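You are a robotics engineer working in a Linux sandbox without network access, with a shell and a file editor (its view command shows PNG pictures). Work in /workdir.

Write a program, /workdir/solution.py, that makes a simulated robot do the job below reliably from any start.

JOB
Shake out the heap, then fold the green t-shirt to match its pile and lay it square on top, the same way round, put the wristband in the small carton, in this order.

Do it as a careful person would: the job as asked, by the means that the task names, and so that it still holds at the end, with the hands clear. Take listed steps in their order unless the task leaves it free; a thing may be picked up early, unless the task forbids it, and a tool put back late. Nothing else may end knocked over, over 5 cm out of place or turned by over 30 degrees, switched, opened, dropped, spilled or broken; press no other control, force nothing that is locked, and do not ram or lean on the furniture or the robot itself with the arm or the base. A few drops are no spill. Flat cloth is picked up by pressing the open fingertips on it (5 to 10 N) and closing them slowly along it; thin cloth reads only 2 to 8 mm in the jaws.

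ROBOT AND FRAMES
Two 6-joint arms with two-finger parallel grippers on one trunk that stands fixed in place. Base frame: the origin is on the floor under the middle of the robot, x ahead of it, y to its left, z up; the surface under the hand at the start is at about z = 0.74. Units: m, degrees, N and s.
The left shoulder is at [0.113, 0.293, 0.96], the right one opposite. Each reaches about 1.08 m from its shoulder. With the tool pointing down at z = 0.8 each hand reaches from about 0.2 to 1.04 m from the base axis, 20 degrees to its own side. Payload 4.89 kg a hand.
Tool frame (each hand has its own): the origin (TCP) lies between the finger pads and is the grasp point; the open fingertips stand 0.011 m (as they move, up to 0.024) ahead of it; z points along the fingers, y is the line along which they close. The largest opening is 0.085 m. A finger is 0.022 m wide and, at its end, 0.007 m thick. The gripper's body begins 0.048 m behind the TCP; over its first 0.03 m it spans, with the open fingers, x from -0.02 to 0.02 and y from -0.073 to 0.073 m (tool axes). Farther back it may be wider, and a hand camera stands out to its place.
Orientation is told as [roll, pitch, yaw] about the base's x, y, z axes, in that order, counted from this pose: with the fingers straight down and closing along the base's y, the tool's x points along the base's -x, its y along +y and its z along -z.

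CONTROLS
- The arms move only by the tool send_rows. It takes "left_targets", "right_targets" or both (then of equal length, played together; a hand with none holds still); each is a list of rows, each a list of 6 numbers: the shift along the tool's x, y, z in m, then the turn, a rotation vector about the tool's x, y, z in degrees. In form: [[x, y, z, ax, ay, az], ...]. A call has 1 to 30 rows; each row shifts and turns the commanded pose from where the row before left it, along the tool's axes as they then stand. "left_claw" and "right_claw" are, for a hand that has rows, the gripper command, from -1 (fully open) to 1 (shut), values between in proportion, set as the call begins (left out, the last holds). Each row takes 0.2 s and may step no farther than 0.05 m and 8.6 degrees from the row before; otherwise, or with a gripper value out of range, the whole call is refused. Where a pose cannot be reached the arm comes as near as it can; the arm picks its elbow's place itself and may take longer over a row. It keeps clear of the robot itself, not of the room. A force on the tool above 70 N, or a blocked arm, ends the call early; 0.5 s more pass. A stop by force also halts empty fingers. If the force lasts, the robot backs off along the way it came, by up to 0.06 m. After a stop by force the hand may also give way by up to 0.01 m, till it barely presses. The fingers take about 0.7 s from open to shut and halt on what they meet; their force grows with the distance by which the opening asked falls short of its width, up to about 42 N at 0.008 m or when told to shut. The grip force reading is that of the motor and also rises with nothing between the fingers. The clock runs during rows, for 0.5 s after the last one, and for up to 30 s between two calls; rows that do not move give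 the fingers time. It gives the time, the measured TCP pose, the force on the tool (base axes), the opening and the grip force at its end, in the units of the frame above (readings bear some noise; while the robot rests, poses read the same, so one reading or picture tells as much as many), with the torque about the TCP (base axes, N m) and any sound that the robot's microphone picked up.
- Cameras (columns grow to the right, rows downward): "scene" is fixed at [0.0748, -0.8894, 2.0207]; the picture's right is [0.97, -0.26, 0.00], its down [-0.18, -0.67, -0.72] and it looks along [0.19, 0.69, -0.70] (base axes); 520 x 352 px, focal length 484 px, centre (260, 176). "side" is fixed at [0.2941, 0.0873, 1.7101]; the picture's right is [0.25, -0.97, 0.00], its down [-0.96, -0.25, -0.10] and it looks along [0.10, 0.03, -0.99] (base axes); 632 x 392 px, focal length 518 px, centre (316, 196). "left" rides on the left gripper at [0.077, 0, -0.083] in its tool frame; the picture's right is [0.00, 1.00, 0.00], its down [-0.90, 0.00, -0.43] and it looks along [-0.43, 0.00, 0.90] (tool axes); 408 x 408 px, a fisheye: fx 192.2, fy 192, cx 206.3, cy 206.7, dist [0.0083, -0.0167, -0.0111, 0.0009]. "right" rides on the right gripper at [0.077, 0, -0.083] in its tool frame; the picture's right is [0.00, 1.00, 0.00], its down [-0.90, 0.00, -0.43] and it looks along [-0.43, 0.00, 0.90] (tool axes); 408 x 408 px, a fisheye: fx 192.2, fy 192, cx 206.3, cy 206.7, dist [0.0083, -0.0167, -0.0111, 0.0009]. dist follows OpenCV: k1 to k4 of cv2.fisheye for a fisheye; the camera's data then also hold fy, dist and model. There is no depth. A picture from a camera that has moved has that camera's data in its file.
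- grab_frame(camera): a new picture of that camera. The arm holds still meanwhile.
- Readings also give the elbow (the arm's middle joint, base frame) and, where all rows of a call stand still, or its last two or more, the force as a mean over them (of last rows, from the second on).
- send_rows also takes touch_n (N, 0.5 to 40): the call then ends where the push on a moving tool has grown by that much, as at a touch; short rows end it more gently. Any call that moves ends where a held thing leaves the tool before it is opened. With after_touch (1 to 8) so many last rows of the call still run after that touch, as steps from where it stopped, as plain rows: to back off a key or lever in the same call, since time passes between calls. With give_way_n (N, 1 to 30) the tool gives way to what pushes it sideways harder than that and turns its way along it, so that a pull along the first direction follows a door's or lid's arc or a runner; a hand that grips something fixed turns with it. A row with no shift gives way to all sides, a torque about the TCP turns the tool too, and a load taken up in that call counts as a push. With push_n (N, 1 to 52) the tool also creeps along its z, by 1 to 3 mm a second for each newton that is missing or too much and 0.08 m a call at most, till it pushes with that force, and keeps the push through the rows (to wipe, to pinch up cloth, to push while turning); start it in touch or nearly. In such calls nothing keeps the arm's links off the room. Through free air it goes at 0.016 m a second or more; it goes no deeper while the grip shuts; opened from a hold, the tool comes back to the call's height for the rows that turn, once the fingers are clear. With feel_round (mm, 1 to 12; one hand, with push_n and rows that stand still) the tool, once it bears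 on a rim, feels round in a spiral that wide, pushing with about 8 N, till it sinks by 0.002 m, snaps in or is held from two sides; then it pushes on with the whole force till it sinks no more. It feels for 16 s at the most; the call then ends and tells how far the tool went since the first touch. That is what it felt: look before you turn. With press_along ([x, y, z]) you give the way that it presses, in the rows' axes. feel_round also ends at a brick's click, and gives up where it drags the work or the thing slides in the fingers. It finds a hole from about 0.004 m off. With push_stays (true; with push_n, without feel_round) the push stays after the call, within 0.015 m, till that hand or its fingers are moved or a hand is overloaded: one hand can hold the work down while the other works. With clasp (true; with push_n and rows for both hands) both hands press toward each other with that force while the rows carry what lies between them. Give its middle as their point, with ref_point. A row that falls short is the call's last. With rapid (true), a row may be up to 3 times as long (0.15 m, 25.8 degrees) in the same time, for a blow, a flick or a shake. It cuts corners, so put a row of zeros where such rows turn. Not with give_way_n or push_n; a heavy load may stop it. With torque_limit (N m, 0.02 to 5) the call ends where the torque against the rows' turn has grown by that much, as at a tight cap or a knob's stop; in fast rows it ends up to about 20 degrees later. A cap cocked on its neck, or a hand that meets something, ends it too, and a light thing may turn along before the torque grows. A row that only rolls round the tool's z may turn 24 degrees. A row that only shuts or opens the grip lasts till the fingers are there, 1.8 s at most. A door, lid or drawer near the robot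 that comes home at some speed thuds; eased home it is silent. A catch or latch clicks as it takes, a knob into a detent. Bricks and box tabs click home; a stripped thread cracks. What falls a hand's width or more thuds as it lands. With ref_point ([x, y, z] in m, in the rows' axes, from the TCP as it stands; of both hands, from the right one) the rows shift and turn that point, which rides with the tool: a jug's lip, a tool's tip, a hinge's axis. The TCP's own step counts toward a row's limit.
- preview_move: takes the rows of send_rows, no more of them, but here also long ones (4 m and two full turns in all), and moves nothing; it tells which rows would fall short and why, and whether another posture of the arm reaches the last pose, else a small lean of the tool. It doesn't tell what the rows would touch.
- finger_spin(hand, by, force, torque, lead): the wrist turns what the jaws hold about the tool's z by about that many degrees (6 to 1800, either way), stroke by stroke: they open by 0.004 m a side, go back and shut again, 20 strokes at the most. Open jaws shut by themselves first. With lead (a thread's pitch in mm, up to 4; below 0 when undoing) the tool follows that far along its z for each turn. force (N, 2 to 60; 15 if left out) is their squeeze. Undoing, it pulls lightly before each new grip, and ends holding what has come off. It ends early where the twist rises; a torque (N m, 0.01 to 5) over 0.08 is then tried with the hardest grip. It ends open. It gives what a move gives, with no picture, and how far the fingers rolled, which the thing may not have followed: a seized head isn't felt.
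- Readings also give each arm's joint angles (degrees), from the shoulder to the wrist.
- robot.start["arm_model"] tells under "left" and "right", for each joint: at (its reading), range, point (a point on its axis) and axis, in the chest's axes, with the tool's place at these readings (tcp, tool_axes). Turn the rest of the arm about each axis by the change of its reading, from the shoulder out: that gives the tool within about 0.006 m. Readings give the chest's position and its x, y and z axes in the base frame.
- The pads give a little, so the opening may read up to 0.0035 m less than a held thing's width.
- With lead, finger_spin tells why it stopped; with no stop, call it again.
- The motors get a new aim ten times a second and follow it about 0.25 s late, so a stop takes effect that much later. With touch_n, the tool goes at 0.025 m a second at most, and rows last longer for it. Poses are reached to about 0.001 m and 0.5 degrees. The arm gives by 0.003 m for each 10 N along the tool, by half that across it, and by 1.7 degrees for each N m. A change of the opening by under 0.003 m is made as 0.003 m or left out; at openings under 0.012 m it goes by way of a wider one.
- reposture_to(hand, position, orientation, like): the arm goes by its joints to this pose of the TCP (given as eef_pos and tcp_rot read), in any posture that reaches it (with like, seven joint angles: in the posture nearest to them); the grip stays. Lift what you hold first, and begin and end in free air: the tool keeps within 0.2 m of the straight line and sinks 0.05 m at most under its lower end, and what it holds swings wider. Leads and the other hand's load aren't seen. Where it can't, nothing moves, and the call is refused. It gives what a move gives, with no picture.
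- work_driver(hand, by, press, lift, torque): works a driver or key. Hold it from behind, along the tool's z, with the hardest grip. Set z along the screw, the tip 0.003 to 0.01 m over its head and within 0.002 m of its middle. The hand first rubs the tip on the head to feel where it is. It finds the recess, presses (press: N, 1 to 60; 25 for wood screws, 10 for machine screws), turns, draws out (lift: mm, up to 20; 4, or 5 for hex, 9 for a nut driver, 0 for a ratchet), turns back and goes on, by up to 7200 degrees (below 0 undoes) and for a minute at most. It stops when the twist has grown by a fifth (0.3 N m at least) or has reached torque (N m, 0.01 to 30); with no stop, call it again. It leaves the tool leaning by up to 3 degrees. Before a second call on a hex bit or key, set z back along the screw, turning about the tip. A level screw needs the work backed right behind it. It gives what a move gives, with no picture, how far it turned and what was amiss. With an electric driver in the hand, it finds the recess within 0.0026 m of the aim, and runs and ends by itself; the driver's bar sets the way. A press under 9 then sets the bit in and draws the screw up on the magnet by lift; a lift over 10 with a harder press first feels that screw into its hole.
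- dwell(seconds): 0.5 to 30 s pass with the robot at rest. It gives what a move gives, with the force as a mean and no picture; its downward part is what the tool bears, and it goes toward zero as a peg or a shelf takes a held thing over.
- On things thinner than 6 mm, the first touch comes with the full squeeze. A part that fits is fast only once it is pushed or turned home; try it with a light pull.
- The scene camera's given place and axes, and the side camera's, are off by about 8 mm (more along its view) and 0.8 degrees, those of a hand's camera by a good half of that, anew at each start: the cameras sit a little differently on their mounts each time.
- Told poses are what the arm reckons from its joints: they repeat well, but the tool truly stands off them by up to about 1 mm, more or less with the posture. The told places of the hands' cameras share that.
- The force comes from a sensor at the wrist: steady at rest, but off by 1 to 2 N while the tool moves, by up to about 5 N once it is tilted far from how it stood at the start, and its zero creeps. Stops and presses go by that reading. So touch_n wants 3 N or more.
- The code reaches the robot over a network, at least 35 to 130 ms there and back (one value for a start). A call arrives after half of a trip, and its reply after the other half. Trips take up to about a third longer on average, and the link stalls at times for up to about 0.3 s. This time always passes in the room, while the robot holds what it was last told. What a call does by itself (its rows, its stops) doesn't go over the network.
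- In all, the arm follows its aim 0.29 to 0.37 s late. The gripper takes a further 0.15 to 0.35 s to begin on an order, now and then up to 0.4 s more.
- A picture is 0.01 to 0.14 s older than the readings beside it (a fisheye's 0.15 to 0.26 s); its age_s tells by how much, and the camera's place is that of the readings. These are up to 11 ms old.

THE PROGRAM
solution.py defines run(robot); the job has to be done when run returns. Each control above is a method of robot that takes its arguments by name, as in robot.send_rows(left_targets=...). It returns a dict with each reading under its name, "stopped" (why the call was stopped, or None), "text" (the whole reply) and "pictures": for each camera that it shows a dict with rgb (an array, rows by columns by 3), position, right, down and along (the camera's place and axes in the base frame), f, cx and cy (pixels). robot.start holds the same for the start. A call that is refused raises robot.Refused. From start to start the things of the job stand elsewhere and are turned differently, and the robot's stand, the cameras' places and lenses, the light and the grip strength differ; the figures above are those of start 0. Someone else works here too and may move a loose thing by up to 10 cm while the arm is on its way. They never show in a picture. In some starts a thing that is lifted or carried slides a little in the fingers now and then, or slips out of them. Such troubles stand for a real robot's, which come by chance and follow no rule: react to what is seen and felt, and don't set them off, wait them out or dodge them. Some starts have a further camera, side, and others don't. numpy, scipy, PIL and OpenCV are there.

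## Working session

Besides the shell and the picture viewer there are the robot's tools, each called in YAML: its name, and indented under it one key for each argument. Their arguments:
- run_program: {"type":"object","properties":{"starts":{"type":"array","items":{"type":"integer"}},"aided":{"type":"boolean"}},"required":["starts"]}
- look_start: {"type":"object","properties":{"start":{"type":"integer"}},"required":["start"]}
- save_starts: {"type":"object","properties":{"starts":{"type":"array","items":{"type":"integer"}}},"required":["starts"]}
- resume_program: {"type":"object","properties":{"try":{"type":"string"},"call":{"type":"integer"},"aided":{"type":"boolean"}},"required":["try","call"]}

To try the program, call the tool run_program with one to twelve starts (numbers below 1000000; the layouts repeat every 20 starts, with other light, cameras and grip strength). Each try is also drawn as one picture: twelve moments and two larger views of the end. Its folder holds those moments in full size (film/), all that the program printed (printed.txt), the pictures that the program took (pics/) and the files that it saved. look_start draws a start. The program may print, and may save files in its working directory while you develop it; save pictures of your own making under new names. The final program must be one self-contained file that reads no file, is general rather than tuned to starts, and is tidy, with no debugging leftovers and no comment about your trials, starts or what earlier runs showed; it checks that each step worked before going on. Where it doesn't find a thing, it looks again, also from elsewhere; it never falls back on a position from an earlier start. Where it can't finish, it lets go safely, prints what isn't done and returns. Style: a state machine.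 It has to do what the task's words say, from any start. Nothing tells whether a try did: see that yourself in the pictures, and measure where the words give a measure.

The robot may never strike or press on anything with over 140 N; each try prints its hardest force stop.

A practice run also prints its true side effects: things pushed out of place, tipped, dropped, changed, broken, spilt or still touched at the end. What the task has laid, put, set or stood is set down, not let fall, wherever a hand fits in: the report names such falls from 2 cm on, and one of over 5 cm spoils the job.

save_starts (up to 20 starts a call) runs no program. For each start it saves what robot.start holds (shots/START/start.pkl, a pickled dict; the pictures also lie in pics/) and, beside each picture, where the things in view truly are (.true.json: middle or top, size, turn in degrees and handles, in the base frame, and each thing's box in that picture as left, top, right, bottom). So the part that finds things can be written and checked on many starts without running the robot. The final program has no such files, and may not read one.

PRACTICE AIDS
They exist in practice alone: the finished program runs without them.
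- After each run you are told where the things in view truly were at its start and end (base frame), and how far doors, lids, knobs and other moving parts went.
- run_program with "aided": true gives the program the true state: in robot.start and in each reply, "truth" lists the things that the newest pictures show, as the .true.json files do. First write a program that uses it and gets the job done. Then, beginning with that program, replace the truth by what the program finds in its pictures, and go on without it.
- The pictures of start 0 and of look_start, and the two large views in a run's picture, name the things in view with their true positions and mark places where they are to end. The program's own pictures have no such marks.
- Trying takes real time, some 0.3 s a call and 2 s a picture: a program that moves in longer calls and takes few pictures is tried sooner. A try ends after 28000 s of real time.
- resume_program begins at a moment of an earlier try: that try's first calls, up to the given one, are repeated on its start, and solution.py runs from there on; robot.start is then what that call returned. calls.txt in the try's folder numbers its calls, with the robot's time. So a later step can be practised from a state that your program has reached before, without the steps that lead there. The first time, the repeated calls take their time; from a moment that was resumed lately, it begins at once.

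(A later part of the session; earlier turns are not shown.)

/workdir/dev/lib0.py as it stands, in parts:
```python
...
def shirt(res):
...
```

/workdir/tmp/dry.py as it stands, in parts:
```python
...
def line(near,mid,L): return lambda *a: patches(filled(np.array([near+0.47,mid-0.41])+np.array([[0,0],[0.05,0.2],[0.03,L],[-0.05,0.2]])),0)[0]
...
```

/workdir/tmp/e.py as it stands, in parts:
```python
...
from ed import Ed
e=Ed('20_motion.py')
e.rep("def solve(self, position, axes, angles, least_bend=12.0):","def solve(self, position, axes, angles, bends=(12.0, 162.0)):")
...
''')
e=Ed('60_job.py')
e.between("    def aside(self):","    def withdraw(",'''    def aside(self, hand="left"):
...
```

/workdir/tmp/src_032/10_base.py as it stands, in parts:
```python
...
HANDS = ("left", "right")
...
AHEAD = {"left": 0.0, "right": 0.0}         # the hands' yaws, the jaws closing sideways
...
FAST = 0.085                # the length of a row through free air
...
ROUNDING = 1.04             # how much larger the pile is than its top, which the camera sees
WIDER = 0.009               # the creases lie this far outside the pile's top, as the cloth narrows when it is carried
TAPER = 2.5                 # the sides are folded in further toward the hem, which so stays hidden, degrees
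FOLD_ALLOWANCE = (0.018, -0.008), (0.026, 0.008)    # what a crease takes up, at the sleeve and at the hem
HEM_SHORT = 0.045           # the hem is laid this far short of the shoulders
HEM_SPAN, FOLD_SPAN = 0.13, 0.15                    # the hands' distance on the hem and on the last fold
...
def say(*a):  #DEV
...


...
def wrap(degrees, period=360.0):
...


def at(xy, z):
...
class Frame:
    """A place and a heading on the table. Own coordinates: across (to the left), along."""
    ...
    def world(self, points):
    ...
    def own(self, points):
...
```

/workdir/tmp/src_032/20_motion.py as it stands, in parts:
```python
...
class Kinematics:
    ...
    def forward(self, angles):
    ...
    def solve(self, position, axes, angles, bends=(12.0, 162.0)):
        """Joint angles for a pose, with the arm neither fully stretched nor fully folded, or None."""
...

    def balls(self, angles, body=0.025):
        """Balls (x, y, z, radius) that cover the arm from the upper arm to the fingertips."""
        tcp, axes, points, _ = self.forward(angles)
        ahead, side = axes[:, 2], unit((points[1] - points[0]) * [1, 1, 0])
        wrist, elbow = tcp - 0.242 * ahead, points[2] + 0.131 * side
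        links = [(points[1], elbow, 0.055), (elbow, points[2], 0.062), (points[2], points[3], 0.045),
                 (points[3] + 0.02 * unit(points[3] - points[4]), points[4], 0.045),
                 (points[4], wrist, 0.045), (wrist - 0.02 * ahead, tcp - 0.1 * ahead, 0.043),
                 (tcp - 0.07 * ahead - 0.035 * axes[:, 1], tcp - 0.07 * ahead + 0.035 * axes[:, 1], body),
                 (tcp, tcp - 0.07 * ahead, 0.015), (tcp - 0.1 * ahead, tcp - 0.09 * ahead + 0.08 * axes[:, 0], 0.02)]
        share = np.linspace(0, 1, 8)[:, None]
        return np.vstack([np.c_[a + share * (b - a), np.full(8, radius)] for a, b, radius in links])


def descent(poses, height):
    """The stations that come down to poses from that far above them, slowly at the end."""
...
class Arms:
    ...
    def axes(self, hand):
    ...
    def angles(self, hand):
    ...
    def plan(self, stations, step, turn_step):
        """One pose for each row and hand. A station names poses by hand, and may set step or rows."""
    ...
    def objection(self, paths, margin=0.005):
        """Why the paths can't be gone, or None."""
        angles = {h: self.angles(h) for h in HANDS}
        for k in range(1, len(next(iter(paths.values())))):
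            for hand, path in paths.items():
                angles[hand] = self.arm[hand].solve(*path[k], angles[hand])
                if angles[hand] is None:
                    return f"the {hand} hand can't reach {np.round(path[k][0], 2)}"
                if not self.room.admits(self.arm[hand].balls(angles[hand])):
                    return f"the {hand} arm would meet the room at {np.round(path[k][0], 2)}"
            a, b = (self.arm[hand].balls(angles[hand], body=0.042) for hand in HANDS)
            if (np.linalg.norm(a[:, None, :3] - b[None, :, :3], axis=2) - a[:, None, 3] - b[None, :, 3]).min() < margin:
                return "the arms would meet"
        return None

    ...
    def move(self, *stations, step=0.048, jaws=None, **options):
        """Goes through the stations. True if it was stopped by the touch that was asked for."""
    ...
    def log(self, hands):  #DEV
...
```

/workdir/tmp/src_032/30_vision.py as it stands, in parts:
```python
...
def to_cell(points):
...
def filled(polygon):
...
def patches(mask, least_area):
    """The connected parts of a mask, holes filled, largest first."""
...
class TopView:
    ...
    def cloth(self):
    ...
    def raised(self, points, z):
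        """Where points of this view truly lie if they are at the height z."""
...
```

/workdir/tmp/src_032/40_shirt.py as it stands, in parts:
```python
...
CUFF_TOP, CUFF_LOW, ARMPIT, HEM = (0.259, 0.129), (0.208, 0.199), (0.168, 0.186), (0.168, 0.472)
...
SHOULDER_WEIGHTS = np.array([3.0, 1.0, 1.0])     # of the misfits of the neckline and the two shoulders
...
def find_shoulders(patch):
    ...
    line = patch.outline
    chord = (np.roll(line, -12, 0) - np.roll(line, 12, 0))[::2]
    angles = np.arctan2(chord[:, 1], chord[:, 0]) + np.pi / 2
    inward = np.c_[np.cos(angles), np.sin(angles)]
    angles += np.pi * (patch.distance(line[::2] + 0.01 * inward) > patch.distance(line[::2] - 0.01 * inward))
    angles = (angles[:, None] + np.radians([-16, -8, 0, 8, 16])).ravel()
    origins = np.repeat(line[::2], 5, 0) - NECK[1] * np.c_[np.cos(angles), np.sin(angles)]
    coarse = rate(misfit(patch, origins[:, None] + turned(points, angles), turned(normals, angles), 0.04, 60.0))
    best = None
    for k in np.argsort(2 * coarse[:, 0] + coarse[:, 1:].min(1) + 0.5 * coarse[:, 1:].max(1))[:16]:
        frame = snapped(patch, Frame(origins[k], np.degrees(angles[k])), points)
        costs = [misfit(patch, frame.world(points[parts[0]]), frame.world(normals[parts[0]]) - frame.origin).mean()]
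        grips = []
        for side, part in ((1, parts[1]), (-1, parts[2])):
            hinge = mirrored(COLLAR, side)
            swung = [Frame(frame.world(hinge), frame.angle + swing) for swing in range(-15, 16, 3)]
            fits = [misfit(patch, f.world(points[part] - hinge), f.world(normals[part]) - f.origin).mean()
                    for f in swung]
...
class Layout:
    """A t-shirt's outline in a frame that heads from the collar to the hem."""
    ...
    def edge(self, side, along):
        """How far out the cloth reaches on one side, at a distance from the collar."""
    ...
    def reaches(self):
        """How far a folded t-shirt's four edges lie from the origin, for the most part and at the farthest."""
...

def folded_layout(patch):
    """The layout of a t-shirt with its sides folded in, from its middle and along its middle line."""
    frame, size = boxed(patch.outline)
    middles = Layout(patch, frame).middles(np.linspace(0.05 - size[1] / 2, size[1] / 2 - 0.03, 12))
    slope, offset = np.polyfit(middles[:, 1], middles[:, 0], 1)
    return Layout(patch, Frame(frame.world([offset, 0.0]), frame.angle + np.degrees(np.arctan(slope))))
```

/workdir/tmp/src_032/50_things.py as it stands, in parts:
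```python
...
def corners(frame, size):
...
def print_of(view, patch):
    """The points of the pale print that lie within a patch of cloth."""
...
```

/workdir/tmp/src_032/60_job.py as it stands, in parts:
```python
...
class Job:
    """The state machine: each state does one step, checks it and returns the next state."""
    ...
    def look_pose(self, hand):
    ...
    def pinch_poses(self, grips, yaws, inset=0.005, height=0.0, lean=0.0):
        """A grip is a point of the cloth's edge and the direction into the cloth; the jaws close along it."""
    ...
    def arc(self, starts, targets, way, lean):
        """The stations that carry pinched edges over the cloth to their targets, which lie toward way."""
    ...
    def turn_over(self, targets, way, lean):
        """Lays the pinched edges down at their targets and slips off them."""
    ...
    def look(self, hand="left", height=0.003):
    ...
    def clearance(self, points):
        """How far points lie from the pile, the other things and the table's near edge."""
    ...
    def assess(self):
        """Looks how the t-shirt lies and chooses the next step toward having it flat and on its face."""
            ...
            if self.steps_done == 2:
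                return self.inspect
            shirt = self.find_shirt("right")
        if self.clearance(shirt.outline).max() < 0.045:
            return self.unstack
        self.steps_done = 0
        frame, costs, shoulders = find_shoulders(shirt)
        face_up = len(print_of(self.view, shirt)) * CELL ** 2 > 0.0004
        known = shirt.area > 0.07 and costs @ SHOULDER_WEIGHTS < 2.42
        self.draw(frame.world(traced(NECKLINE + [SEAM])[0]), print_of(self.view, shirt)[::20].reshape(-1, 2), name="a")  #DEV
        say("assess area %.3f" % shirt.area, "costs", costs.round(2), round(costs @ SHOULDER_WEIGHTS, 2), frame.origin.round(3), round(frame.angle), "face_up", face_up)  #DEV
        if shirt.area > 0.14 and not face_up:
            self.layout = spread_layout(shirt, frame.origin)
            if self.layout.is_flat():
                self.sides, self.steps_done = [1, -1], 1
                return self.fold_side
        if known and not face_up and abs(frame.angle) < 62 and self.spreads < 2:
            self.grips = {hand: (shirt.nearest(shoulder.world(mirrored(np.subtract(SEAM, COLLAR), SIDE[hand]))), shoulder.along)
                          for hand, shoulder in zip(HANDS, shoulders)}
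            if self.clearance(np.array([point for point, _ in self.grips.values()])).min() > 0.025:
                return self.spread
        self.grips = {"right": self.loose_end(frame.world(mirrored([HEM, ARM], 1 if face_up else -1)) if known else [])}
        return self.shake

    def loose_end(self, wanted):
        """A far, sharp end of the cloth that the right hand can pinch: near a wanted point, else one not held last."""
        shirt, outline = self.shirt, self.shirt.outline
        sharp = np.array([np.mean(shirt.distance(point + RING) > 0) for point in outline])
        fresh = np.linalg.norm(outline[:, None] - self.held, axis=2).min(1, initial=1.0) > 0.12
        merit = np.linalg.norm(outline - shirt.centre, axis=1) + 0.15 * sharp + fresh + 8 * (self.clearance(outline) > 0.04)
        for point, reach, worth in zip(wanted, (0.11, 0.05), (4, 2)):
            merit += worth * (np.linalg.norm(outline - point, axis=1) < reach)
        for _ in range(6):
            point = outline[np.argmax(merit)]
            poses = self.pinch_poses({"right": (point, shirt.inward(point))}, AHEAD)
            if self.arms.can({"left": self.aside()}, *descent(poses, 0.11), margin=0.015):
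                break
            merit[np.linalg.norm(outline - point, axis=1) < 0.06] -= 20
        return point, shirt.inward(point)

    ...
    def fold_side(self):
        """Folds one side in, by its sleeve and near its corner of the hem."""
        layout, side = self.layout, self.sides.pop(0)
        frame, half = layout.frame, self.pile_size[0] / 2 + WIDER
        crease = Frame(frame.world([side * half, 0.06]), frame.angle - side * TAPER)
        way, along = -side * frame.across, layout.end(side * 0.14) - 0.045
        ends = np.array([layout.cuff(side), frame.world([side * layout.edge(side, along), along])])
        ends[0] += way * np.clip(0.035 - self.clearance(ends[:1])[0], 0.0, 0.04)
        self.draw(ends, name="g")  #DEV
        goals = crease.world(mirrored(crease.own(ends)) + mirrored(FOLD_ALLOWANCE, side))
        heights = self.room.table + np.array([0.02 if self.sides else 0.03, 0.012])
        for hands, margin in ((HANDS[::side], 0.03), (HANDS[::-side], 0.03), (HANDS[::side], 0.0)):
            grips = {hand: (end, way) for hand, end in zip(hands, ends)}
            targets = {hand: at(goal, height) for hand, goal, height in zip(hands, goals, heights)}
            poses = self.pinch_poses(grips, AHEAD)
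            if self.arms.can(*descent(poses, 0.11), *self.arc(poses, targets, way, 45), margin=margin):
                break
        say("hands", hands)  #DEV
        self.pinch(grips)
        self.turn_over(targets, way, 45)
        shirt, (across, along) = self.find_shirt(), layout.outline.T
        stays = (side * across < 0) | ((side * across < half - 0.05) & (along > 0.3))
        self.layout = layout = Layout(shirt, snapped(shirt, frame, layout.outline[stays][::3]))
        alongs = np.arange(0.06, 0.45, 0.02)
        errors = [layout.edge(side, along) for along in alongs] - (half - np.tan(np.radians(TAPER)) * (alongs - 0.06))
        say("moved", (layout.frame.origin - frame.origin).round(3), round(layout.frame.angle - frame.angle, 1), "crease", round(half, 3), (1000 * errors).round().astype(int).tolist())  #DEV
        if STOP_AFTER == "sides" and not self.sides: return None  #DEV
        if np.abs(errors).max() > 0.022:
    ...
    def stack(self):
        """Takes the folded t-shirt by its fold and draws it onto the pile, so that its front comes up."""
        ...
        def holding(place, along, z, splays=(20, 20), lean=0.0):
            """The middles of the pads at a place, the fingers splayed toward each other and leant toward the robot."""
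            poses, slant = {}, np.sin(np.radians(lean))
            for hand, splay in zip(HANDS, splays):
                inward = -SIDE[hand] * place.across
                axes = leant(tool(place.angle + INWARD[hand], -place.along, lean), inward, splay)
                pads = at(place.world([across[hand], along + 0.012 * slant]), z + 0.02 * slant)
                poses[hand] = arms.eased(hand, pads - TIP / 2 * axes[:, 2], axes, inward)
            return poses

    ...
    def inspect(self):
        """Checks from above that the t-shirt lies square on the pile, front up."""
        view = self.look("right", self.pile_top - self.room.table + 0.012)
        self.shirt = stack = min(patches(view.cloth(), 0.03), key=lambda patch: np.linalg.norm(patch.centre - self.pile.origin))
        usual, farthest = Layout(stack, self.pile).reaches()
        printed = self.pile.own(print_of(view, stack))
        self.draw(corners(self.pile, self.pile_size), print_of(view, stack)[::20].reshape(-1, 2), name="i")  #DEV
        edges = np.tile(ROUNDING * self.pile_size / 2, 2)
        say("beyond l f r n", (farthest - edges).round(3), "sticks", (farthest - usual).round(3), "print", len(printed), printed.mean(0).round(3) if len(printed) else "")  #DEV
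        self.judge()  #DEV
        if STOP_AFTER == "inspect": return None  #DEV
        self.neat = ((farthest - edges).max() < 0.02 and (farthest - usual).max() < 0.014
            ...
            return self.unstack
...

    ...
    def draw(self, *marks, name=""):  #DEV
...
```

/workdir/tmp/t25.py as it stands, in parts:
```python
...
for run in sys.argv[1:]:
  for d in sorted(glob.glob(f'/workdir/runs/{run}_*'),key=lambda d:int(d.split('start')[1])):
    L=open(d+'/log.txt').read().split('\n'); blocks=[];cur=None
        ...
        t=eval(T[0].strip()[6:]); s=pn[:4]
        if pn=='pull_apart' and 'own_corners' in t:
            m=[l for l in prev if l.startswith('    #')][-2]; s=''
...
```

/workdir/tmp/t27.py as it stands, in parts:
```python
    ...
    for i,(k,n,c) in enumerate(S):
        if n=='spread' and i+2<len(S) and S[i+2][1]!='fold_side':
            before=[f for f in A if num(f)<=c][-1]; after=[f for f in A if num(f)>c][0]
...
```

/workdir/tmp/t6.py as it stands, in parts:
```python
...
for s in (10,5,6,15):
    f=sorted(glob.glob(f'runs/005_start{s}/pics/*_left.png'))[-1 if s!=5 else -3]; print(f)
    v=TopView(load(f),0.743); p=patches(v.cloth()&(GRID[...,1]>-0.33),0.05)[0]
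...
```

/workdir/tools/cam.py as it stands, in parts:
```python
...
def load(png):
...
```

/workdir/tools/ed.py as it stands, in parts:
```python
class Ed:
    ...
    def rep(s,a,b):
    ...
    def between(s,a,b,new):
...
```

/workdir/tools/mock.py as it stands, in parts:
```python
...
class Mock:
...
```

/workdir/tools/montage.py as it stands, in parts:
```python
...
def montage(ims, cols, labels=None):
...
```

```bash
cd /workdir && grep -h -B24 "^SETBACK an arm fell" runs/*/log.txt | grep -E "out of reach|joint angles" | cut -c1-250; cat > tmp/t29.py <<'E'
import sys,os,glob; sys.path.insert(0,'/workdir/tools')
from mock import *
globals().update(G)
m=Mock(13,[]); A=m.A
names=['upper','elbow','fore','wr1','wr2','hand','body','finger','cam']
def gap(ql,qr):
    a,b=A.arm['left'].balls(np.array(ql),0.042),A.arm['right'].balls(np.array(qr),0.042)
    D=np.linalg.norm(a[:,None,:3]-b[None,:,:3],axis=2)-a[:,None,3]-b[None,:,3]
    M=D.reshape(9,8,9,8).min((1,3)); o=np.argsort(M.ravel())[:4]
    return [(names[k//9],names[k%9],M.ravel()[k].round(3)) for k in o]
ql,qr=[9.6, 53.7, 75.7, 135.8, 49.7, 9.7],[47.1, 39.5, 78.2, 88.5, 112.5, 55.5]
print(gap(ql,qr))
for h,q in (('left',ql),('right',qr)):
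    tcp,ax,pts,_=A.arm[h].forward(np.array(q)); print(h,tcp.round(3),pts.round(3))
E
python tmp/t29.py; grep -h -A4 "hands ('right', 'left')" runs/032_*/log.txt | grep -E "\[-4[0-9], " | cut -c1-150
```

```text
left_joint angles: [55.2, 56.0, 0.0, 41.0, 56.8, 111.2, 66.5]
left hand out of reach, approached as far as the arm can: row 2 (row 2: the arm would meet the other arm; short by 0.027 m and 0.0 degrees)
right_joint angles: [5.7, 36.9, 0.0, 82.7, 121.7, 45.4, 3.2]
left_joint angles: [57.5, 45.2, 0.0, 85.2, 147.4, 70.7, -38.4]
right_joint angles: [-52.4, -25.6, 0.0, 159.0, 131.9, 91.8, -134.8]
right hand out of reach, approached as far as the arm can: row 14 (row 14: the arm would meet the robot's body; short by 0.02 m and 3.0 degrees)
left_joint angles: [56.6, 48.7, 0.0, 77.3, 139.1, 58.4, -25.0]
left hand out of reach, approached as far as the arm can: row 1 (row 1: the arm would meet the other arm; short by 0.015 m and 2.0 degrees)
right_joint angles: [-47.0, 3.5, 0.0, 133.1, 102.2, 99.2, -150.0]
left_joint angles: [54.6, 45.4, 0.0, 80.2, 133.1, 58.1, -38.0]
left hand out of reach, approached as far as the arm can: row 13 (row 13: the arm would meet the other arm; short by 0.007 m and 1.0 degrees)
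right_joint angles: [-52.1, -2.8, 0.0, 140.8, 105.0, 93.5, -145.8]
left_joint angles: [55.8, 50.7, 0.0, 67.1, 123.0, 60.9, -48.4]
left hand out of reach, approached as far as the arm can: row 13 (row 13: the arm would meet the other arm; short by 0.012 m and 1.0 degrees)
right_joint angles: [-65.5, -6.5, 0.0, 143.4, 106.5, 90.1, -147.2]
left_joint angles: [9.6, 53.7, 0.0, 75.7, 135.8, 49.7, 9.7]
right_joint angles: [47.1, 39.5, 0.0, 78.2, 88.5, 112.5, 55.5]
right hand out of reach, approached as far as the arm can: row 12 (row 12: the arm would meet the other arm; short by 0.031 m and 4.0 degrees)
[('elbow', 'wr2', np.float64(0.041)), ('elbow', 'wr1', np.float64(0.041)), ('upper', 'wr1', np.float64(0.043)), ('upper', 'wr2', np.float64(0.043))]
left [0.766 0.006 0.79 ] [[0.06  0.42  0.96 ]
 [0.037 0.284 0.96 ]
 [0.397 0.356 1.212]
 [0.695 0.305 0.963]
 [0.674 0.18  0.963]
 [0.77  0.099 0.898]]
right [0.435 0.044 0.862] [[ 0.06  -0.42   0.96 ]
 [-0.041 -0.326  0.96 ]
 [ 0.239 -0.217  1.288]
 [ 0.475  0.037  1.106]
 [ 0.382  0.123  1.106]
 [ 0.439  0.128  0.976]]
    #111 t212.9 r1378 l [0.721, -0.067, 0.767] [-45, -3, 0] w2.8 F[0, -1, 2] r [0.457, -0.014, 0.787] [-45, 0, -4] w2.8 F[0, -1, 3] 
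    #112 t214.2 r1390 l [0.722, -0.067, 0.767] [-45, -4, 0] w20.0 F[0, -1, 4] r [0.457, -0.014, 0.787] [-45, 0, -4] w20.0 F[-1, -1, 3] 
    #68 t128.9 r759 l [0.714, -0.082, 0.767] [-45, -3, 3] w2.0 F[0, 0, 1] r [0.382, -0.008, 0.786] [-45, 0, 0] w2.4 F[0, -2, 0] 
    #69 t130.2 r771 l [0.714, -0.082, 0.768] [-45, -3, 3] w20.1 F[1, -1, 3] r [0.382, -0.008, 0.786] [-45, 0, 0] w20.4 F[0, -1, 0] 
    #212 t438.8 r2644 l [0.708, -0.053, 0.765] [-45, 0, 4] w3.3 F[0, 0, 2] r [0.364, -0.007, 0.789] [-45, 0, 4] w4.0 F[3, -2, 1] 
    #213 t440.3 r2655 l [0.709, -0.053, 0.765] [-45, 0, 4] w20.9 F[0, 1, 4] r [0.364, -0.007, 0.789] [-45, 0, 4] w20.0 F[2, -2, 1] 
    #206 t417.4 r2452 l [0.69, -0.05, 0.766] [-45, 0, 3] w3.2 F[-1, 2, 0] r [0.361, 0.002, 0.786] [-45, 0, 3] w2.7 F[1, -1, 1] 
    #207 t418.8 r2462 l [0.69, -0.05, 0.767] [-45, 0, 3] w20.5 F[-1, 2, 2] r [0.361, 0.001, 0.788] [-45, 0, 3] w19.7 F[0, -1, 1] 
    #77 t141.3 r919 l [0.717, -0.08, 0.767] [-45, -3, 3] w2.3 F[1, -2, -3] r [0.388, -0.004, 0.787] [-45, 0, -1] w2.3 F[0, -2, 0] 
    #78 t142.7 r935 l [0.717, -0.08, 0.768] [-45, -3, 3] w20.3 F[2, -2, 0] r [0.388, -0.004, 0.787] [-45, 0, -1] w20.3 F[0, -2, 0] 
    #57 t116.4 r628 l [0.723, -0.072, 0.767] [-45, 0, 0] w1.3 F[-1, -1, 2] r [0.394, 0.021, 0.784] [-45, 0, 0] w1.6 F[0, -2, -1] 
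    #58 t117.9 r640 l [0.723, -0.072, 0.768] [-45, 0, 0] w20.3 F[0, -2, 4] r [0.394, 0.022, 0.785] [-45, 0, -1] w19.6 F[1, -2, -1] 
    #149 t293.7 r1865 l [0.716, -0.047, 0.766] [-45, 0, 0] w2.4 F[0, 0, 2] r [0.39, 0.03, 0.786] [-45, 0, 0] w2.4 F[4, -2, 0] 
    #150 t295.1 r1875 l [0.716, -0.047, 0.766] [-45, 0, 1] w21.2 F[0, 0, 5] r [0.39, 0.03, 0.786] [-45, 0, 0] w20.4 F[4, -2, -1] 
    #71 t128.3 r697 l [0.765, 0.006, 0.79] [-41, 0, -2] w3.2 F[-1, -1, 2] r [0.435, 0.045, 0.862] [-36, 0, -2] w2.5 F[1, 0, 1] 
    #68 t140.4 r878 l [0.714, -0.057, 0.769] [-45, 0, 4] w2.1 F[0, 0, -1] r [0.381, -0.022, 0.786] [-45, 0, 4] w3.5 F[2, 2, 1] 
    #69 t142.0 r891 l [0.714, -0.057, 0.769] [-45, 0, 4] w19.9 F[0, 0, 1] r [0.381, -0.022, 0.786] [-45, 0, 4] w19.6 F[2, 2, 2] 
    #70 t128.6 r745 l [0.714, -0.091, 0.768] [-45, -7, 8] w3.2 F[-2, -1, 0] r [0.39, -0.058, 0.786] [-45, 0, 0] w3.6 F[0, -1, 0] 
    #71 t129.8 r756 l [0.715, -0.091, 0.768] [-45, -7, 8] w20.4 F[-1, 0, 3] r [0.39, -0.058, 0.786] [-45, 0, 0] w19.6 F[0, -1, 0] 
    #231 t449.2 r2747 l [0.704, -0.075, 0.766] [-45, 0, 1] w2.4 F[-2, 0, 1] r [0.368, -0.011, 0.79] [-45, 0, 1] w2.7 F[1, 0, 0] 
    #232 t451.6 r2757 l [0.704, -0.076, 0.767] [-45, 0, 1] w20.4 F[-2, 0, 3] r [0.368, -0.01, 0.788] [-45, 0, 1] w20.1 F[0, 0, 0] 
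```

```bash
cd /workdir && cat > tmp/t30.py <<'E'
import sys,os,glob; sys.path.insert(0,'/workdir/tools')
from mock import *
globals().update(G)
os.chdir('/workdir/tmp/mock')
names=['upper','elbow','fore','wr1','wr2','hand','body','finger','cam']
def gaps(A,stations):
    paths=A.plan(stations,0.03,8.); ang={h:A.angles(h) for h in HANDS}; best=(9,)
    for k in range(1,len(paths['left'])):
        for h in HANDS:
            ang[h]=A.arm[h].solve(*paths[h][k],ang[h])
            if ang[h] is None: return 'reach',h
        a,b=(A.arm[h].balls(ang[h],0.042) for h in HANDS)
        D=np.linalg.norm(a[:,None,:3]-b[None,:,:3],axis=2)-a[:,None,3]-b[None,:,3]; M=D.reshape(9,8,9,8).min((1,3)); j=M.argmin()
        best=min(best,(float(M.min().round(3)),names[j//9],names[j%9],k,len(paths['left'])))
    return best
for near,mid in ((0.285,0.075),(0.285,0.04),(0.23,-0.02),(0.23,-0.06),(0.18,-0.04),(0.285,-0.05)):
  for side in (1,-1):
    m=Mock(10,[]); J=Job(m); J.room.near,J.room.far,J.room.left=near,near+0.8,mid+0.59; J.middle=mid; A=J.arms
    A.move({h:J.look_pose(h) for h in HANDS},step=FAST)
    fr=Frame((J.room.front+0.03,mid),0); way=-side*fr.across
    ends=fr.world([[side*0.259,0.125],[side*0.168,0.435]]); goals=fr.world([[side*(0.22-0.259+0.018),0.117],[side*(0.19-0.168+0.026),0.443]])
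    for hands in (HANDS[::side],HANDS[::-side]):
        out=[]
        for lean in (45,35):
            grips={h:(e,way) for h,e in zip(hands,ends)}; T={h:at(g,0.74+z) for h,g,z in zip(hands,goals,(0.03,0.012))}
            poses=J.pinch_poses(grips,AHEAD); out.append(gaps(A,[*descent(poses,0.11),*J.arc(poses,T,way,lean)]))
        print(near,mid,side,hands,out)
E
python tmp/t30.py
```

```text
0.285 0.075 1 ('left', 'right') [(0.053, 'hand', 'fore', 29, 30), (0.059, 'hand', 'fore', 29, 30)]
0.285 0.075 1 ('right', 'left') [(0.017, 'fore', 'hand', 9, 31), (0.017, 'fore', 'hand', 9, 31)]
0.285 0.075 -1 ('right', 'left') [(0.048, 'upper', 'wr1', 24, 27), (0.059, 'upper', 'wr1', 24, 27)]
0.285 0.075 -1 ('left', 'right') [(0.053, 'hand', 'fore', 6, 28), (0.053, 'hand', 'fore', 6, 28)]
0.285 0.04 1 ('left', 'right') [(0.066, 'wr1', 'elbow', 27, 30), (0.074, 'hand', 'fore', 29, 30)]
0.285 0.04 1 ('right', 'left') [(0.024, 'fore', 'hand', 9, 31), (0.024, 'fore', 'hand', 9, 31)]
0.285 0.04 -1 ('right', 'left') [(0.052, 'upper', 'wr1', 24, 27), (0.065, 'upper', 'wr1', 24, 27)]
0.285 0.04 -1 ('left', 'right') [(0.044, 'hand', 'fore', 6, 28), (0.044, 'hand', 'fore', 6, 28)]
0.23 -0.02 1 ('left', 'right') [(0.056, 'wr1', 'upper', 27, 30), (0.076, 'wr1', 'upper', 28, 30)]
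0.23 -0.02 1 ('right', 'left') [(0.051, 'fore', 'hand', 9, 31), (0.051, 'fore', 'hand', 9, 31)]
0.23 -0.02 -1 ('right', 'left') [(0.068, 'upper', 'wr1', 25, 27), (0.082, 'elbow', 'hand', 22, 27)]
0.23 -0.02 -1 ('left', 'right') [(0.041, 'hand', 'fore', 6, 28), (0.041, 'hand', 'fore', 6, 28)]
0.23 -0.06 1 ('left', 'right') [(0.046, 'wr1', 'upper', 27, 30), (0.063, 'wr1', 'upper', 27, 30)]
0.23 -0.06 1 ('right', 'left') [(0.062, 'fore', 'hand', 9, 31), (0.062, 'fore', 'hand', 9, 31)]
0.23 -0.06 -1 ('right', 'left') [(0.079, 'upper', 'wr1', 24, 27), (0.09, 'elbow', 'hand', 23, 27)]
0.23 -0.06 -1 ('left', 'right') [(0.032, 'hand', 'fore', 6, 28), (0.032, 'hand', 'fore', 6, 28)]
0.18 -0.04 1 ('left', 'right') [(0.051, 'wr1', 'upper', 27, 30), (0.069, 'wr1', 'upper', 28, 30)]
0.18 -0.04 1 ('right', 'left') [(0.057, 'fore', 'hand', 9, 31), (0.057, 'fore', 'hand', 9, 31)]
0.18 -0.04 -1 ('right', 'left') [(0.074, 'upper', 'wr1', 24, 27), (0.083, 'elbow', 'hand', 22, 27)]
0.18 -0.04 -1 ('left', 'right') [(0.037, 'hand', 'fore', 6, 28), (0.037, 'hand', 'fore', 6, 28)]
0.285 -0.05 1 ('left', 'right') [(0.051, 'wr1', 'upper', 27, 30), (0.063, 'wr1', 'upper', 27, 30)]
0.285 -0.05 1 ('right', 'left') [(0.047, 'fore', 'hand', 9, 31), (0.047, 'fore', 'hand', 9, 31)]
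0.285 -0.05 -1 ('right', 'left') [(0.06, 'fore', 'hand', 26, 27), (0.065, 'fore', 'hand', 26, 27)]
0.285 -0.05 -1 ('left', 'right') [(0.022, 'hand', 'fore', 6, 28), (0.022, 'hand', 'fore', 6, 28)]
```

```bash
cd /workdir && python - <<'E'
import sys; sys.path.insert(0,'tools')
from ed import Ed
e=Ed('10_base.py')
e.rep("WIDER = 0.009 ","WIDER = 0.011 ")
e.rep("TAPER = 2.5 ","TAPER = 2.0 ")
e.rep("HEM_SHORT = 0.045 ","HEM_SHORT = 0.05  ")
e=Ed('20_motion.py')
e.rep("def balls(self, angles, body=0.025):","def balls(self, angles, spare=0.0):")
e.rep('''from the upper arm to the fingertips."""''','''from the upper arm to the fingertips, its bulky parts with some to spare."""''')
e.rep("(points[1], elbow, 0.055), (elbow, points[2], 0.062)","(points[1], elbow, 0.055 + spare), (elbow, points[2], 0.062 + spare)")
e.rep("0.035 * axes[:, 1], body),","0.035 * axes[:, 1], 0.025 + spare),")
e.rep("body=0.042","spare=0.016")
e=Ed('40_shirt.py')
e.rep('''    best = None
    for k in np.argsort(2 * coarse[:, 0] + coarse[:, 1:].min(1) + 0.5 * coarse[:, 1:].max(1))[:16]:''','''    rank, body, best = 2 * coarse[:, 0] + coarse[:, 1:].min(1) + 0.5 * coarse[:, 1:].max(1), body_line(patch), None
    if body:
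        across, along = body.own(origins).T
        rank += 9 * ((np.abs(across) > 0.025) | (along > 0) | (np.abs(wrap(np.degrees(angles) - body.angle)) > 15))
    for k in np.argsort(rank)[:16]:''')
e.between("def folded_layout(patch):","    frame, size = boxed",'''def centred(patch, frame, alongs):
    """The layout along the line that runs halfway between the two sides, at these distances from a frame's origin."""
    middles = Layout(patch, frame).middles(alongs)
    slope, offset = np.polyfit(middles[:, 1], middles[:, 0], 1)
    return Layout(patch, Frame(frame.world([offset, 0.0]), frame.angle + np.degrees(np.arctan(slope))))


def body_line(patch):
    """The middle line of a t-shirt whose lower half lies at its full width and points away, else None."""
    alongs = np.linspace(0.0, 0.16, 9)
    layout = centred(patch, centred(patch, Frame(patch.centre, 0.0), alongs).frame, alongs)
    widths = np.array([layout.edge(1, along) + layout.edge(-1, along) for along in alongs])
    return layout.frame if np.abs(widths - 2 * HEM[0]).max() < 0.025 else None


def folded_layout(patch):
    """The layout of a t-shirt with its sides folded in, from its middle and along its middle line."""
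''')
e.rep('''    middles = Layout(patch, frame).middles(np.linspace(0.05 - size[1] / 2, size[1] / 2 - 0.03, 12))
    slope, offset = np.polyfit(middles[:, 1], middles[:, 0], 1)
    return Layout(patch, Frame(frame.world([offset, 0.0]), frame.angle + np.degrees(np.arctan(slope))))
''','''    return centred(patch, frame, np.linspace(0.05 - size[1] / 2, size[1] / 2 - 0.03, 12))
''')
e=Ed('60_job.py')
e.rep("known = shirt.area > 0.07 and costs @ SHOULDER_WEIGHTS < 2.42","known = shirt.area > 0.07 and abs(frame.angle) < 62 and (costs @ SHOULDER_WEIGHTS < 2.8 or body_line(shirt))")
e.rep("if known and not face_up and abs(frame.angle) < 62 and self.spreads < 2:","if known and not face_up and self.spreads < 2:")
e.rep("self.sides, self.steps_done = [1, -1], 1","self.sides, self.steps_done, self.spreads = [1, -1], 1, 2")
e.rep('''else one not held last."""''','''else one not held last.

        Of two ends that are alike it takes the right one, from which the cloth hangs out along its diagonal."""''')
e.rep("merit = np.linalg.norm(outline - shirt.centre, axis=1) + 0.15 * sharp + fresh + 8 * (self.clearance(outline) > 0.04)",
"merit = np.linalg.norm(outline - shirt.centre, axis=1) + 0.15 * sharp - 0.25 * outline[:, 1]\n        merit += fresh + 8 * (self.clearance(outline) > 0.045)")
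e.rep("np.clip(0.035 - self.clearance(ends[:1])[0], 0.0, 0.04)","np.clip(0.046 - self.clearance(ends[:1])[0], 0.0, 0.05)")
e.rep("for hands, margin in ((HANDS[::side], 0.03), (HANDS[::-side], 0.03), (HANDS[::side], 0.0)):","for hands, lean in ((HANDS[::side], 45), (HANDS[::side], 35), (HANDS[::-side], 45), (HANDS[::side], 25)):")
e.rep("*self.arc(poses, targets, way, 45), margin=margin)","*self.arc(poses, targets, way, lean), margin=0.03)")
e.rep("self.turn_over(targets, way, 45)","self.turn_over(targets, way, lean)")
e.rep('say("hands", hands)','say("hands", hands, lean)')
e.rep("along + 0.012 * slant","along + 0.05 * slant")
e.between('        view = self.look("right", self.pile_top - self.room.table + 0.012)','        edges = np.tile','''        view = self.look("right", self.pile_top - self.room.table + 0.02)

        def placed(points):
            """Where points of the view lie on the t-shirt, which is thickest at its fold."""
            return view.raised(points, view.z - 0.125 * self.pile.own(points)[:, 1:])

        self.shirt = stack = min(patches(view.cloth(), 0.03), key=lambda patch: np.linalg.norm(patch.centre - self.pile.origin))
        usual, farthest = Layout(patches(filled(placed(stack.outline)), 0)[0], self.pile).reaches()
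        printed = self.pile.own(placed(print_of(view, stack)))
        self.draw(corners(self.pile, self.pile_size), print_of(view, stack)[::20].reshape(-1, 2), name="i")  #DEV
''')
E
python tools/build.py; ls runs/032_start100/pics | head; cat tools/vis.py; python tmp/t14.py
```

```text
1279 lines
000_left.json
000_left.png
000_right.json
000_right.png
000_scene.json
000_scene.png
000_side.json
000_side.png
003_left.json
003_left.png
import sys,glob,time; sys.path.insert(0,'/workdir/tools')
from cam import load
from montage import montage
for f in ('10_base','30_vision','40_shirt','50_things'): exec(open(f'/workdir/src/{f}.py').read())
def bgr(v): return np.clip(v.colour[:,:,::-1]*200,0,255).astype('u1').copy()
def dots(im,pts,col=(0,0,255),r=1):
    for p in np.atleast_2d(to_cell(pts)): cv2.circle(im,(int(round(p[0])),int(round(p[1]))),r,col,-1)
def crop(im,x0=0.22,x1=0.95,y0=-0.42,y1=0.32):
    return im[int((X_FAR-x1)/CELL):int((X_FAR-x0)/CELL),int((Y_LEFT-y1)/CELL):int((Y_LEFT-y0)/CELL)].copy()
[np.float64(0.04)] (40, 3, [0.56, 0.01, 1.15]) 0.18 -0.04 (0.35, -0.429) 3 0 ok ["hands ('left', 'right') 45", "hands ('right', 'left') 45", 'lean 25']
[np.float64(0.04)] (40, 3, [0.56, 0.01, 1.15]) 0.18 -0.04 (0.363, -0.447) 7 0 ok ["hands ('left', 'right') 45", "hands ('right', 'left') 45", 'lean 25']
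[np.float64(0.04)] (40, 3, [0.56, 0.01, 1.15]) 0.23 -0.045 (0.41, -0.46) 7 0 ok ["hands ('left', 'right') 45", "hands ('right', 'left') 45", 'lean 10']
[np.float64(0.04)] (40, 3, [0.56, 0.01, 1.15]) 0.18 -0.04 (0.365, -0.44) -5 0 ok ["hands ('left', 'right') 45", "hands ('right', 'left') 45", 'lean 20']
[np.float64(0.04)] (40, 3, [0.56, 0.01, 1.15]) 0.18 -0.04 (0.365, -0.44) 10 0 ok ["hands ('left', 'right') 45", "hands ('right', 'left') 45", 'lean 25']
[np.float64(0.04)] (40, 3, [0.56, 0.04, 1.15]) 0.23 -0.01 (0.44, -0.42) 26 0 ok ["hands ('left', 'right') 45", "hands ('right', 'left') 45", 'lean 5']
[np.float64(0.04)] (40, 3, [0.56, 0.01, 1.15]) 0.23 -0.04 (0.445, -0.455) -8 0 ok ["hands ('left', 'right') 45", "hands ('right', 'left') 45", 'lean 5']
[np.float64(0.04)] (35, 7, [0.36, 0.02, 0.78]) 0.285 -0.04 (0.475, -0.46) 0 0 ok ["hands ('left', 'right') 45", "hands ('right', 'left') 45", 'lean 5']
[np.float64(0.04)] (34, 7, [0.36, 0.12, 0.78]) 0.285 0.055 (0.475, -0.35) 0 0 ok ["hands ('left', 'right') 45", "hands ('right', 'left') 45", 'lean 5']
[np.float64(0.029)] (11, 3, [0.44, 0.0, 0.83]) 0.285 0.055 (0.475, -0.35) 0 5 ok ["hands ('left', 'right') 45", "hands ('right', 'left') 45", 'lean 5']
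[np.float64(0.022)] (23, 3, [0.74, -0.09, 0.82]) 0.285 -0.04 (0.475, -0.46) 0 -5 ok ["hands ('left', 'right') 45", "hands ('right', 'left') 45", 'lean 5']
```

```bash
cd /workdir && cat > tmp/t31.py <<'E'
# replay assess on the pictures of earlier runs
import sys,os,glob,pickle,re; sys.path.insert(0,'/workdir/tools')
from mock import *
from montage import montage
globals().update(G)
os.chdir('/workdir/tmp/mock'); ims=[];lab=[]
mode=sys.argv[1]
for run in sys.argv[2:]:
  for d in sorted(glob.glob(f'/workdir/runs/{run}_*'),key=lambda d:int(d.split('start')[1])):
    L=open(d+'/log.txt').read().split('\n'); S=[(k,l.split()[1],int(l.split()[-1])) for k,l in enumerate(L) if l.startswith('==')]
    P=sorted(glob.glob(d+'/pics/*_left.png'))
    for i,(k,n,c) in enumerate(S[:-1]):
        if n!='assess' or S[i-1][1] not in mode.split(','): continue
        c2=S[i+1][2]; f=d+'/pics/%03d_left.png'%c2
        if not os.path.exists(f): continue
        key=pickle.load(open(d+'/ck_%03d.pkl'%c2,'rb'))
        m=Mock(10,[f]); J=Job(m); vars(J.room).update(key[3]); vars(J).update({k: Frame(*v[1:]) if isinstance(v, tuple) and isinstance(v[0], str) else v for k, v in key[4].items()})
        J.arms.move({h:J.look_pose(h) for h in HANDS},step=FAST); J.find_pile=lambda:True; marks=[]; J.draw=lambda *a,**k:marks.extend(a); J.spreads=0
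        open('log.txt','w'); nxt=J.assess().__name__; log=open('log.txt').read().split('\n')
        npr=len(print_of(J.view,J.shirt))
        tag=d.split('/')[-1].replace('start','')+' %d'%c2
        if nxt!=S[i+1][1] or 0<npr<=100: print(tag,S[i-1][1],'was',S[i+1][1],'now',nxt,npr,*[l for l in log if l.startswith(('assess','flat'))])
        if nxt!=S[i+1][1] or (nxt=='shake' and mode=='pull_apart'):
            im=np.clip(J.view.colour[:,:,::-1]*200,0,255).astype('u1').copy()
            for p in to_cell(marks[0]): cv2.circle(im,tuple(int(v) for v in p),1,(0,0,255),-1)
            if nxt!='fold_side':
              for p,_ in J.grips.values(): cv2.circle(im,tuple(int(v) for v in to_cell(p)),6,(255,0,255),-1)
            ims.append(cv2.resize(im[110:470,200:640],None,fx=0.5,fy=0.5,interpolation=cv2.INTER_AREA)); lab.append(tag+' '+nxt[:3])
cv2.imwrite('/workdir/tmp/m%s.png'%mode[0],montage(ims,9,lab)); print(len(ims))
E
python tmp/t31.py spread 022 032 2>&1 | cut -c1-220
```

```text
022_7 59 spread was fold_side now spread 0 assess area 0.117 costs [0.21 0.23 0.17] 1.03 [ 0.514 -0.251] 39 face_up False
022_15 55 spread was fold_side now spread 0 assess area 0.127 costs [0.2  0.21 0.22] 1.03 [ 0.525 -0.24 ] 46 face_up False
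2
```

```bash
cd /workdir && ls runs/032_start100/pics/*.png | xargs -n1 basename | tr '\n' ' '; ls runs/032_start100/v*.png | xargs -n1 basename | tr '\n' ' '; head -16 runs/032_start100/calls.txt
```

```text
000_left.png 000_right.png 000_scene.png 000_side.png 003_left.png 004_right.png 008_right.png 014_right.png 015_left.png 024_left.png 039_right.png 040_left.png 049_left.png 062_right.png 063_left.png 073_left.png 086_right.png 087_left.png 096_left.png 108_right.png 109_left.png 124_right.png 125_left.png 135_left.png 146_left.png 147_left.png 157_right.png 160_right.png 166_left.png 167_right.png 174_right.png 177_left.png 178_left.png 181_left.png 189_left.png 197_left.png 198_left.png v013.png v013a.png v020.png v032.png v032a.png v039.png v050.png v050a.png v057.png v068.png v068a.png v075.png v086.png v086a.png v099.png v099a.png v099g.png v108.png v108g.png v117.png v118.png v130.png v130p.png v142i.png v145carton.png v146wristband.png v149wristband.png v156carton.png v163carton.png v164wristband.png 1 2.1 s send_rows
2 3.2 s dwell
3 3.2 s grab_frame
4 3.3 s grab_frame
5 4.7 s send_rows
6 5.8 s dwell
7 5.8 s grab_frame
8 7.9 s send_rows
9 11.0 s send_rows
10 13.4 s send_rows
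11 14.4 s dwell
12 14.5 s grab_frame
13 14.5 s grab_frame
14 16.4 s send_rows
15 19.4 s send_rows
16 21.1 s send_rows
```

```bash
cd /workdir && python - <<'E'
s=open('tmp/t31.py').read()
s=s.replace("P=sorted(glob.glob(d+'/pics/*_left.png'))","P=dict(zip([int(l.split()[0]) for l in open(d+'/calls.txt') if 'grab_frame' in l],[f for f in sorted(glob.glob(d+'/pics/*.png')) if '/000_' not in f]))")
s=s.replace("f=d+'/pics/%03d_left.png'%c2\n        if not os.path.exists(f): continue","f=P.get(c2,'')\n        if 'left' not in f: continue")
open('tmp/t31.py','w').write(s)
E
(python tmp/t31.py spread 022 032 2>&1 | cut -c1-220)
```

```text
022_4 103 spread was shake now spread 0 assess area 0.129 costs [0.31 1.   0.87] 2.8 [ 0.336 -0.171] -10 face_up False
022_8 68 spread was shake now spread 0 assess area 0.132 costs [0.26 0.68 0.43] 1.9 [ 0.284 -0.054] 0 face_up False
022_8 98 spread was spread now fold_side 0 assess area 0.168 costs [0.52 0.71 0.31] 2.58 [ 0.3   -0.047] -1 face_up False flat? -3 [0.168 0.172 0.169 0.167 0.166 0.173] -0.007 [1.1  1.31]
022_8 111 spread was shake now spread 0 assess area 0.152 costs [0.57 0.66 0.49] 2.87 [0.311 0.065] -18 face_up False flat? -19 [0.159 0.165 0.161 0.16  0.155 0.16 ] -0.009 [0.   1.17]
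022_12 58 spread was shake now spread 0 assess area 0.158 costs [0.51 0.6  0.54] 2.66 [ 0.284 -0.082] 4 face_up False flat? 6 [0.16  0.164 0.158 0.158 0.161 0.16 ] -0.016 [0.97 1.2 ]
022_17 155 spread was shake now spread 0 assess area 0.159 costs [0.46 0.8  0.27] 2.45 [ 0.294 -0.078] -6 face_up False flat? 0 [0.167 0.163 0.166 0.165 0.162 0.164] -0.022 [0.98 1.06]
022_17 187 spread was shake now spread 0 assess area 0.162 costs [0.49 0.64 0.39] 2.51 [ 0.28  -0.077] 0 face_up False flat? -2 [0.17  0.161 0.166 0.164 0.164 0.175] -0.013 [0.93 1.02]
022_17 218 spread was shake now spread 0 assess area 0.165 costs [0.53 0.74 0.17] 2.5 [ 0.282 -0.026] -8 face_up False flat? -8 [0.164 0.172 0.167 0.167 0.171 0.169] -0.004 [0.52 1.38]
022_19 104 spread was shake now spread 0 assess area 0.124 costs [0.45 0.85 0.58] 2.78 [ 0.283 -0.088] 3 face_up False
022_19 176 spread was shake now spread 0 assess area 0.113 costs [0.21 0.79 0.75] 2.17 [ 0.285 -0.071] 3 face_up False
022_19 239 spread was shake now spread 0 assess area 0.154 costs [0.29 0.8  0.36] 2.02 [ 0.281 -0.049] -4 face_up False flat? -1 [0.148 0.17  0.165 0.167 0.172 0.168] -0.024 [0.   1.27]
032_104 154 spread was spread now fold_side 0 assess area 0.170 costs [0.5  0.53 0.31] 2.35 [ 0.285 -0.023] -2 face_up False flat? -5 [0.165 0.174 0.169 0.168 0.17  0.171] -0.0 [1.03 1.39]
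032_104 167 spread was shake now spread 0 assess area 0.155 costs [0.57 0.61 0.71] 3.04 [0.297 0.063] -19 face_up False flat? -19 [0.165 0.163 0.162 0.16  0.151 0.164] -0.003 [0.11 1.03]
032_105 162 spread was shake now spread 0 assess area 0.139 costs [0.67 0.92 0.54] 3.49 [0.312 0.046] -17 face_up False
032_110 56 spread was spread now fold_side 0 assess area 0.171 costs [0.55 0.45 0.41] 2.5 [ 0.281 -0.054] 1 face_up False flat? 3 [0.168 0.171 0.168 0.168 0.168 0.167] 0.003 [1.13 1.41]
032_110 69 spread was shake now spread 0 assess area 0.157 costs [0.65 0.53 0.47] 2.95 [0.306 0.067] -18 face_up False flat? -18 [0.165 0.169 0.166 0.165 0.163 0.159] -0.008 [0.15 1.26]
032_113 220 spread was shake now spread 0 assess area 0.153 costs [0.52 0.73 0.51] 2.81 [0.344 0.154] -15 face_up False flat? -18 [0.167 0.167 0.162 0.161 0.161 0.165] -0.017 [0.12 1.25]
032_114 208 spread was shake now spread 0 assess area 0.101 costs [0.33 0.24 0.47] 1.69 [ 0.291 -0.036] -5 face_up False
18
```

```bash
cd /workdir && (python tmp/t31.py pull_apart 022 032 2>&1 | cut -c1-220)
```

```text
022_2 81 pull_apart was shake now spread 0 assess area 0.093 costs [0.53 0.84 0.34] 2.76 [ 0.616 -0.135] 24 face_up False
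022_3 165 pull_apart was shake now spread 0 assess area 0.108 costs [0.53 0.2  0.97] 2.78 [ 0.602 -0.327] 59 face_up False
022_3 201 pull_apart was shake now shake 2 assess area 0.116 costs [0.65 0.61 0.77] 3.32 [ 0.639 -0.381] 70 face_up False
022_4 175 pull_apart was shake now spread 0 assess area 0.092 costs [0.54 0.75 0.21] 2.58 [ 0.581 -0.175] 32 face_up False
022_5 128 pull_apart was shake now shake 31 assess area 0.084 costs [0.68 1.   0.34] 3.39 [ 0.772 -0.155] 159 face_up False
022_5 198 pull_apart was spread now spread 59 assess area 0.099 costs [0.31 0.28 0.43] 1.65 [ 0.553 -0.257] 40 face_up False
022_8 205 pull_apart was shake now shake 54 assess area 0.106 costs [0.61 0.89 0.57] 3.3 [0.686 0.16 ] -77 face_up False
032_101 165 pull_apart was shake now spread 0 assess area 0.103 costs [0.59 0.25 0.42] 2.44 [0.536 0.056] -38 face_up False
032_101 221 pull_apart was shake now spread 0 assess area 0.115 costs [0.5  0.39 0.63] 2.53 [ 0.465 -0.167] 25 face_up False
032_104 70 pull_apart was shake now spread 0 assess area 0.114 costs [0.5  0.48 0.6 ] 2.58 [ 0.464 -0.179] 26 face_up False
032_113 165 pull_apart was shake now spread 0 assess area 0.124 costs [0.58 0.28 0.42] 2.44 [0.525 0.177] -41 face_up False
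032_116 49 pull_apart was shake now shake 22 assess area 0.084 costs [0.65 0.6  0.91] 3.45 [ 0.781 -0.126] 188 face_up False
032_117 152 pull_apart was shake now spread 0 assess area 0.099 costs [0.53 0.73 0.37] 2.7 [ 0.549 -0.185] 31 face_up False
90
```

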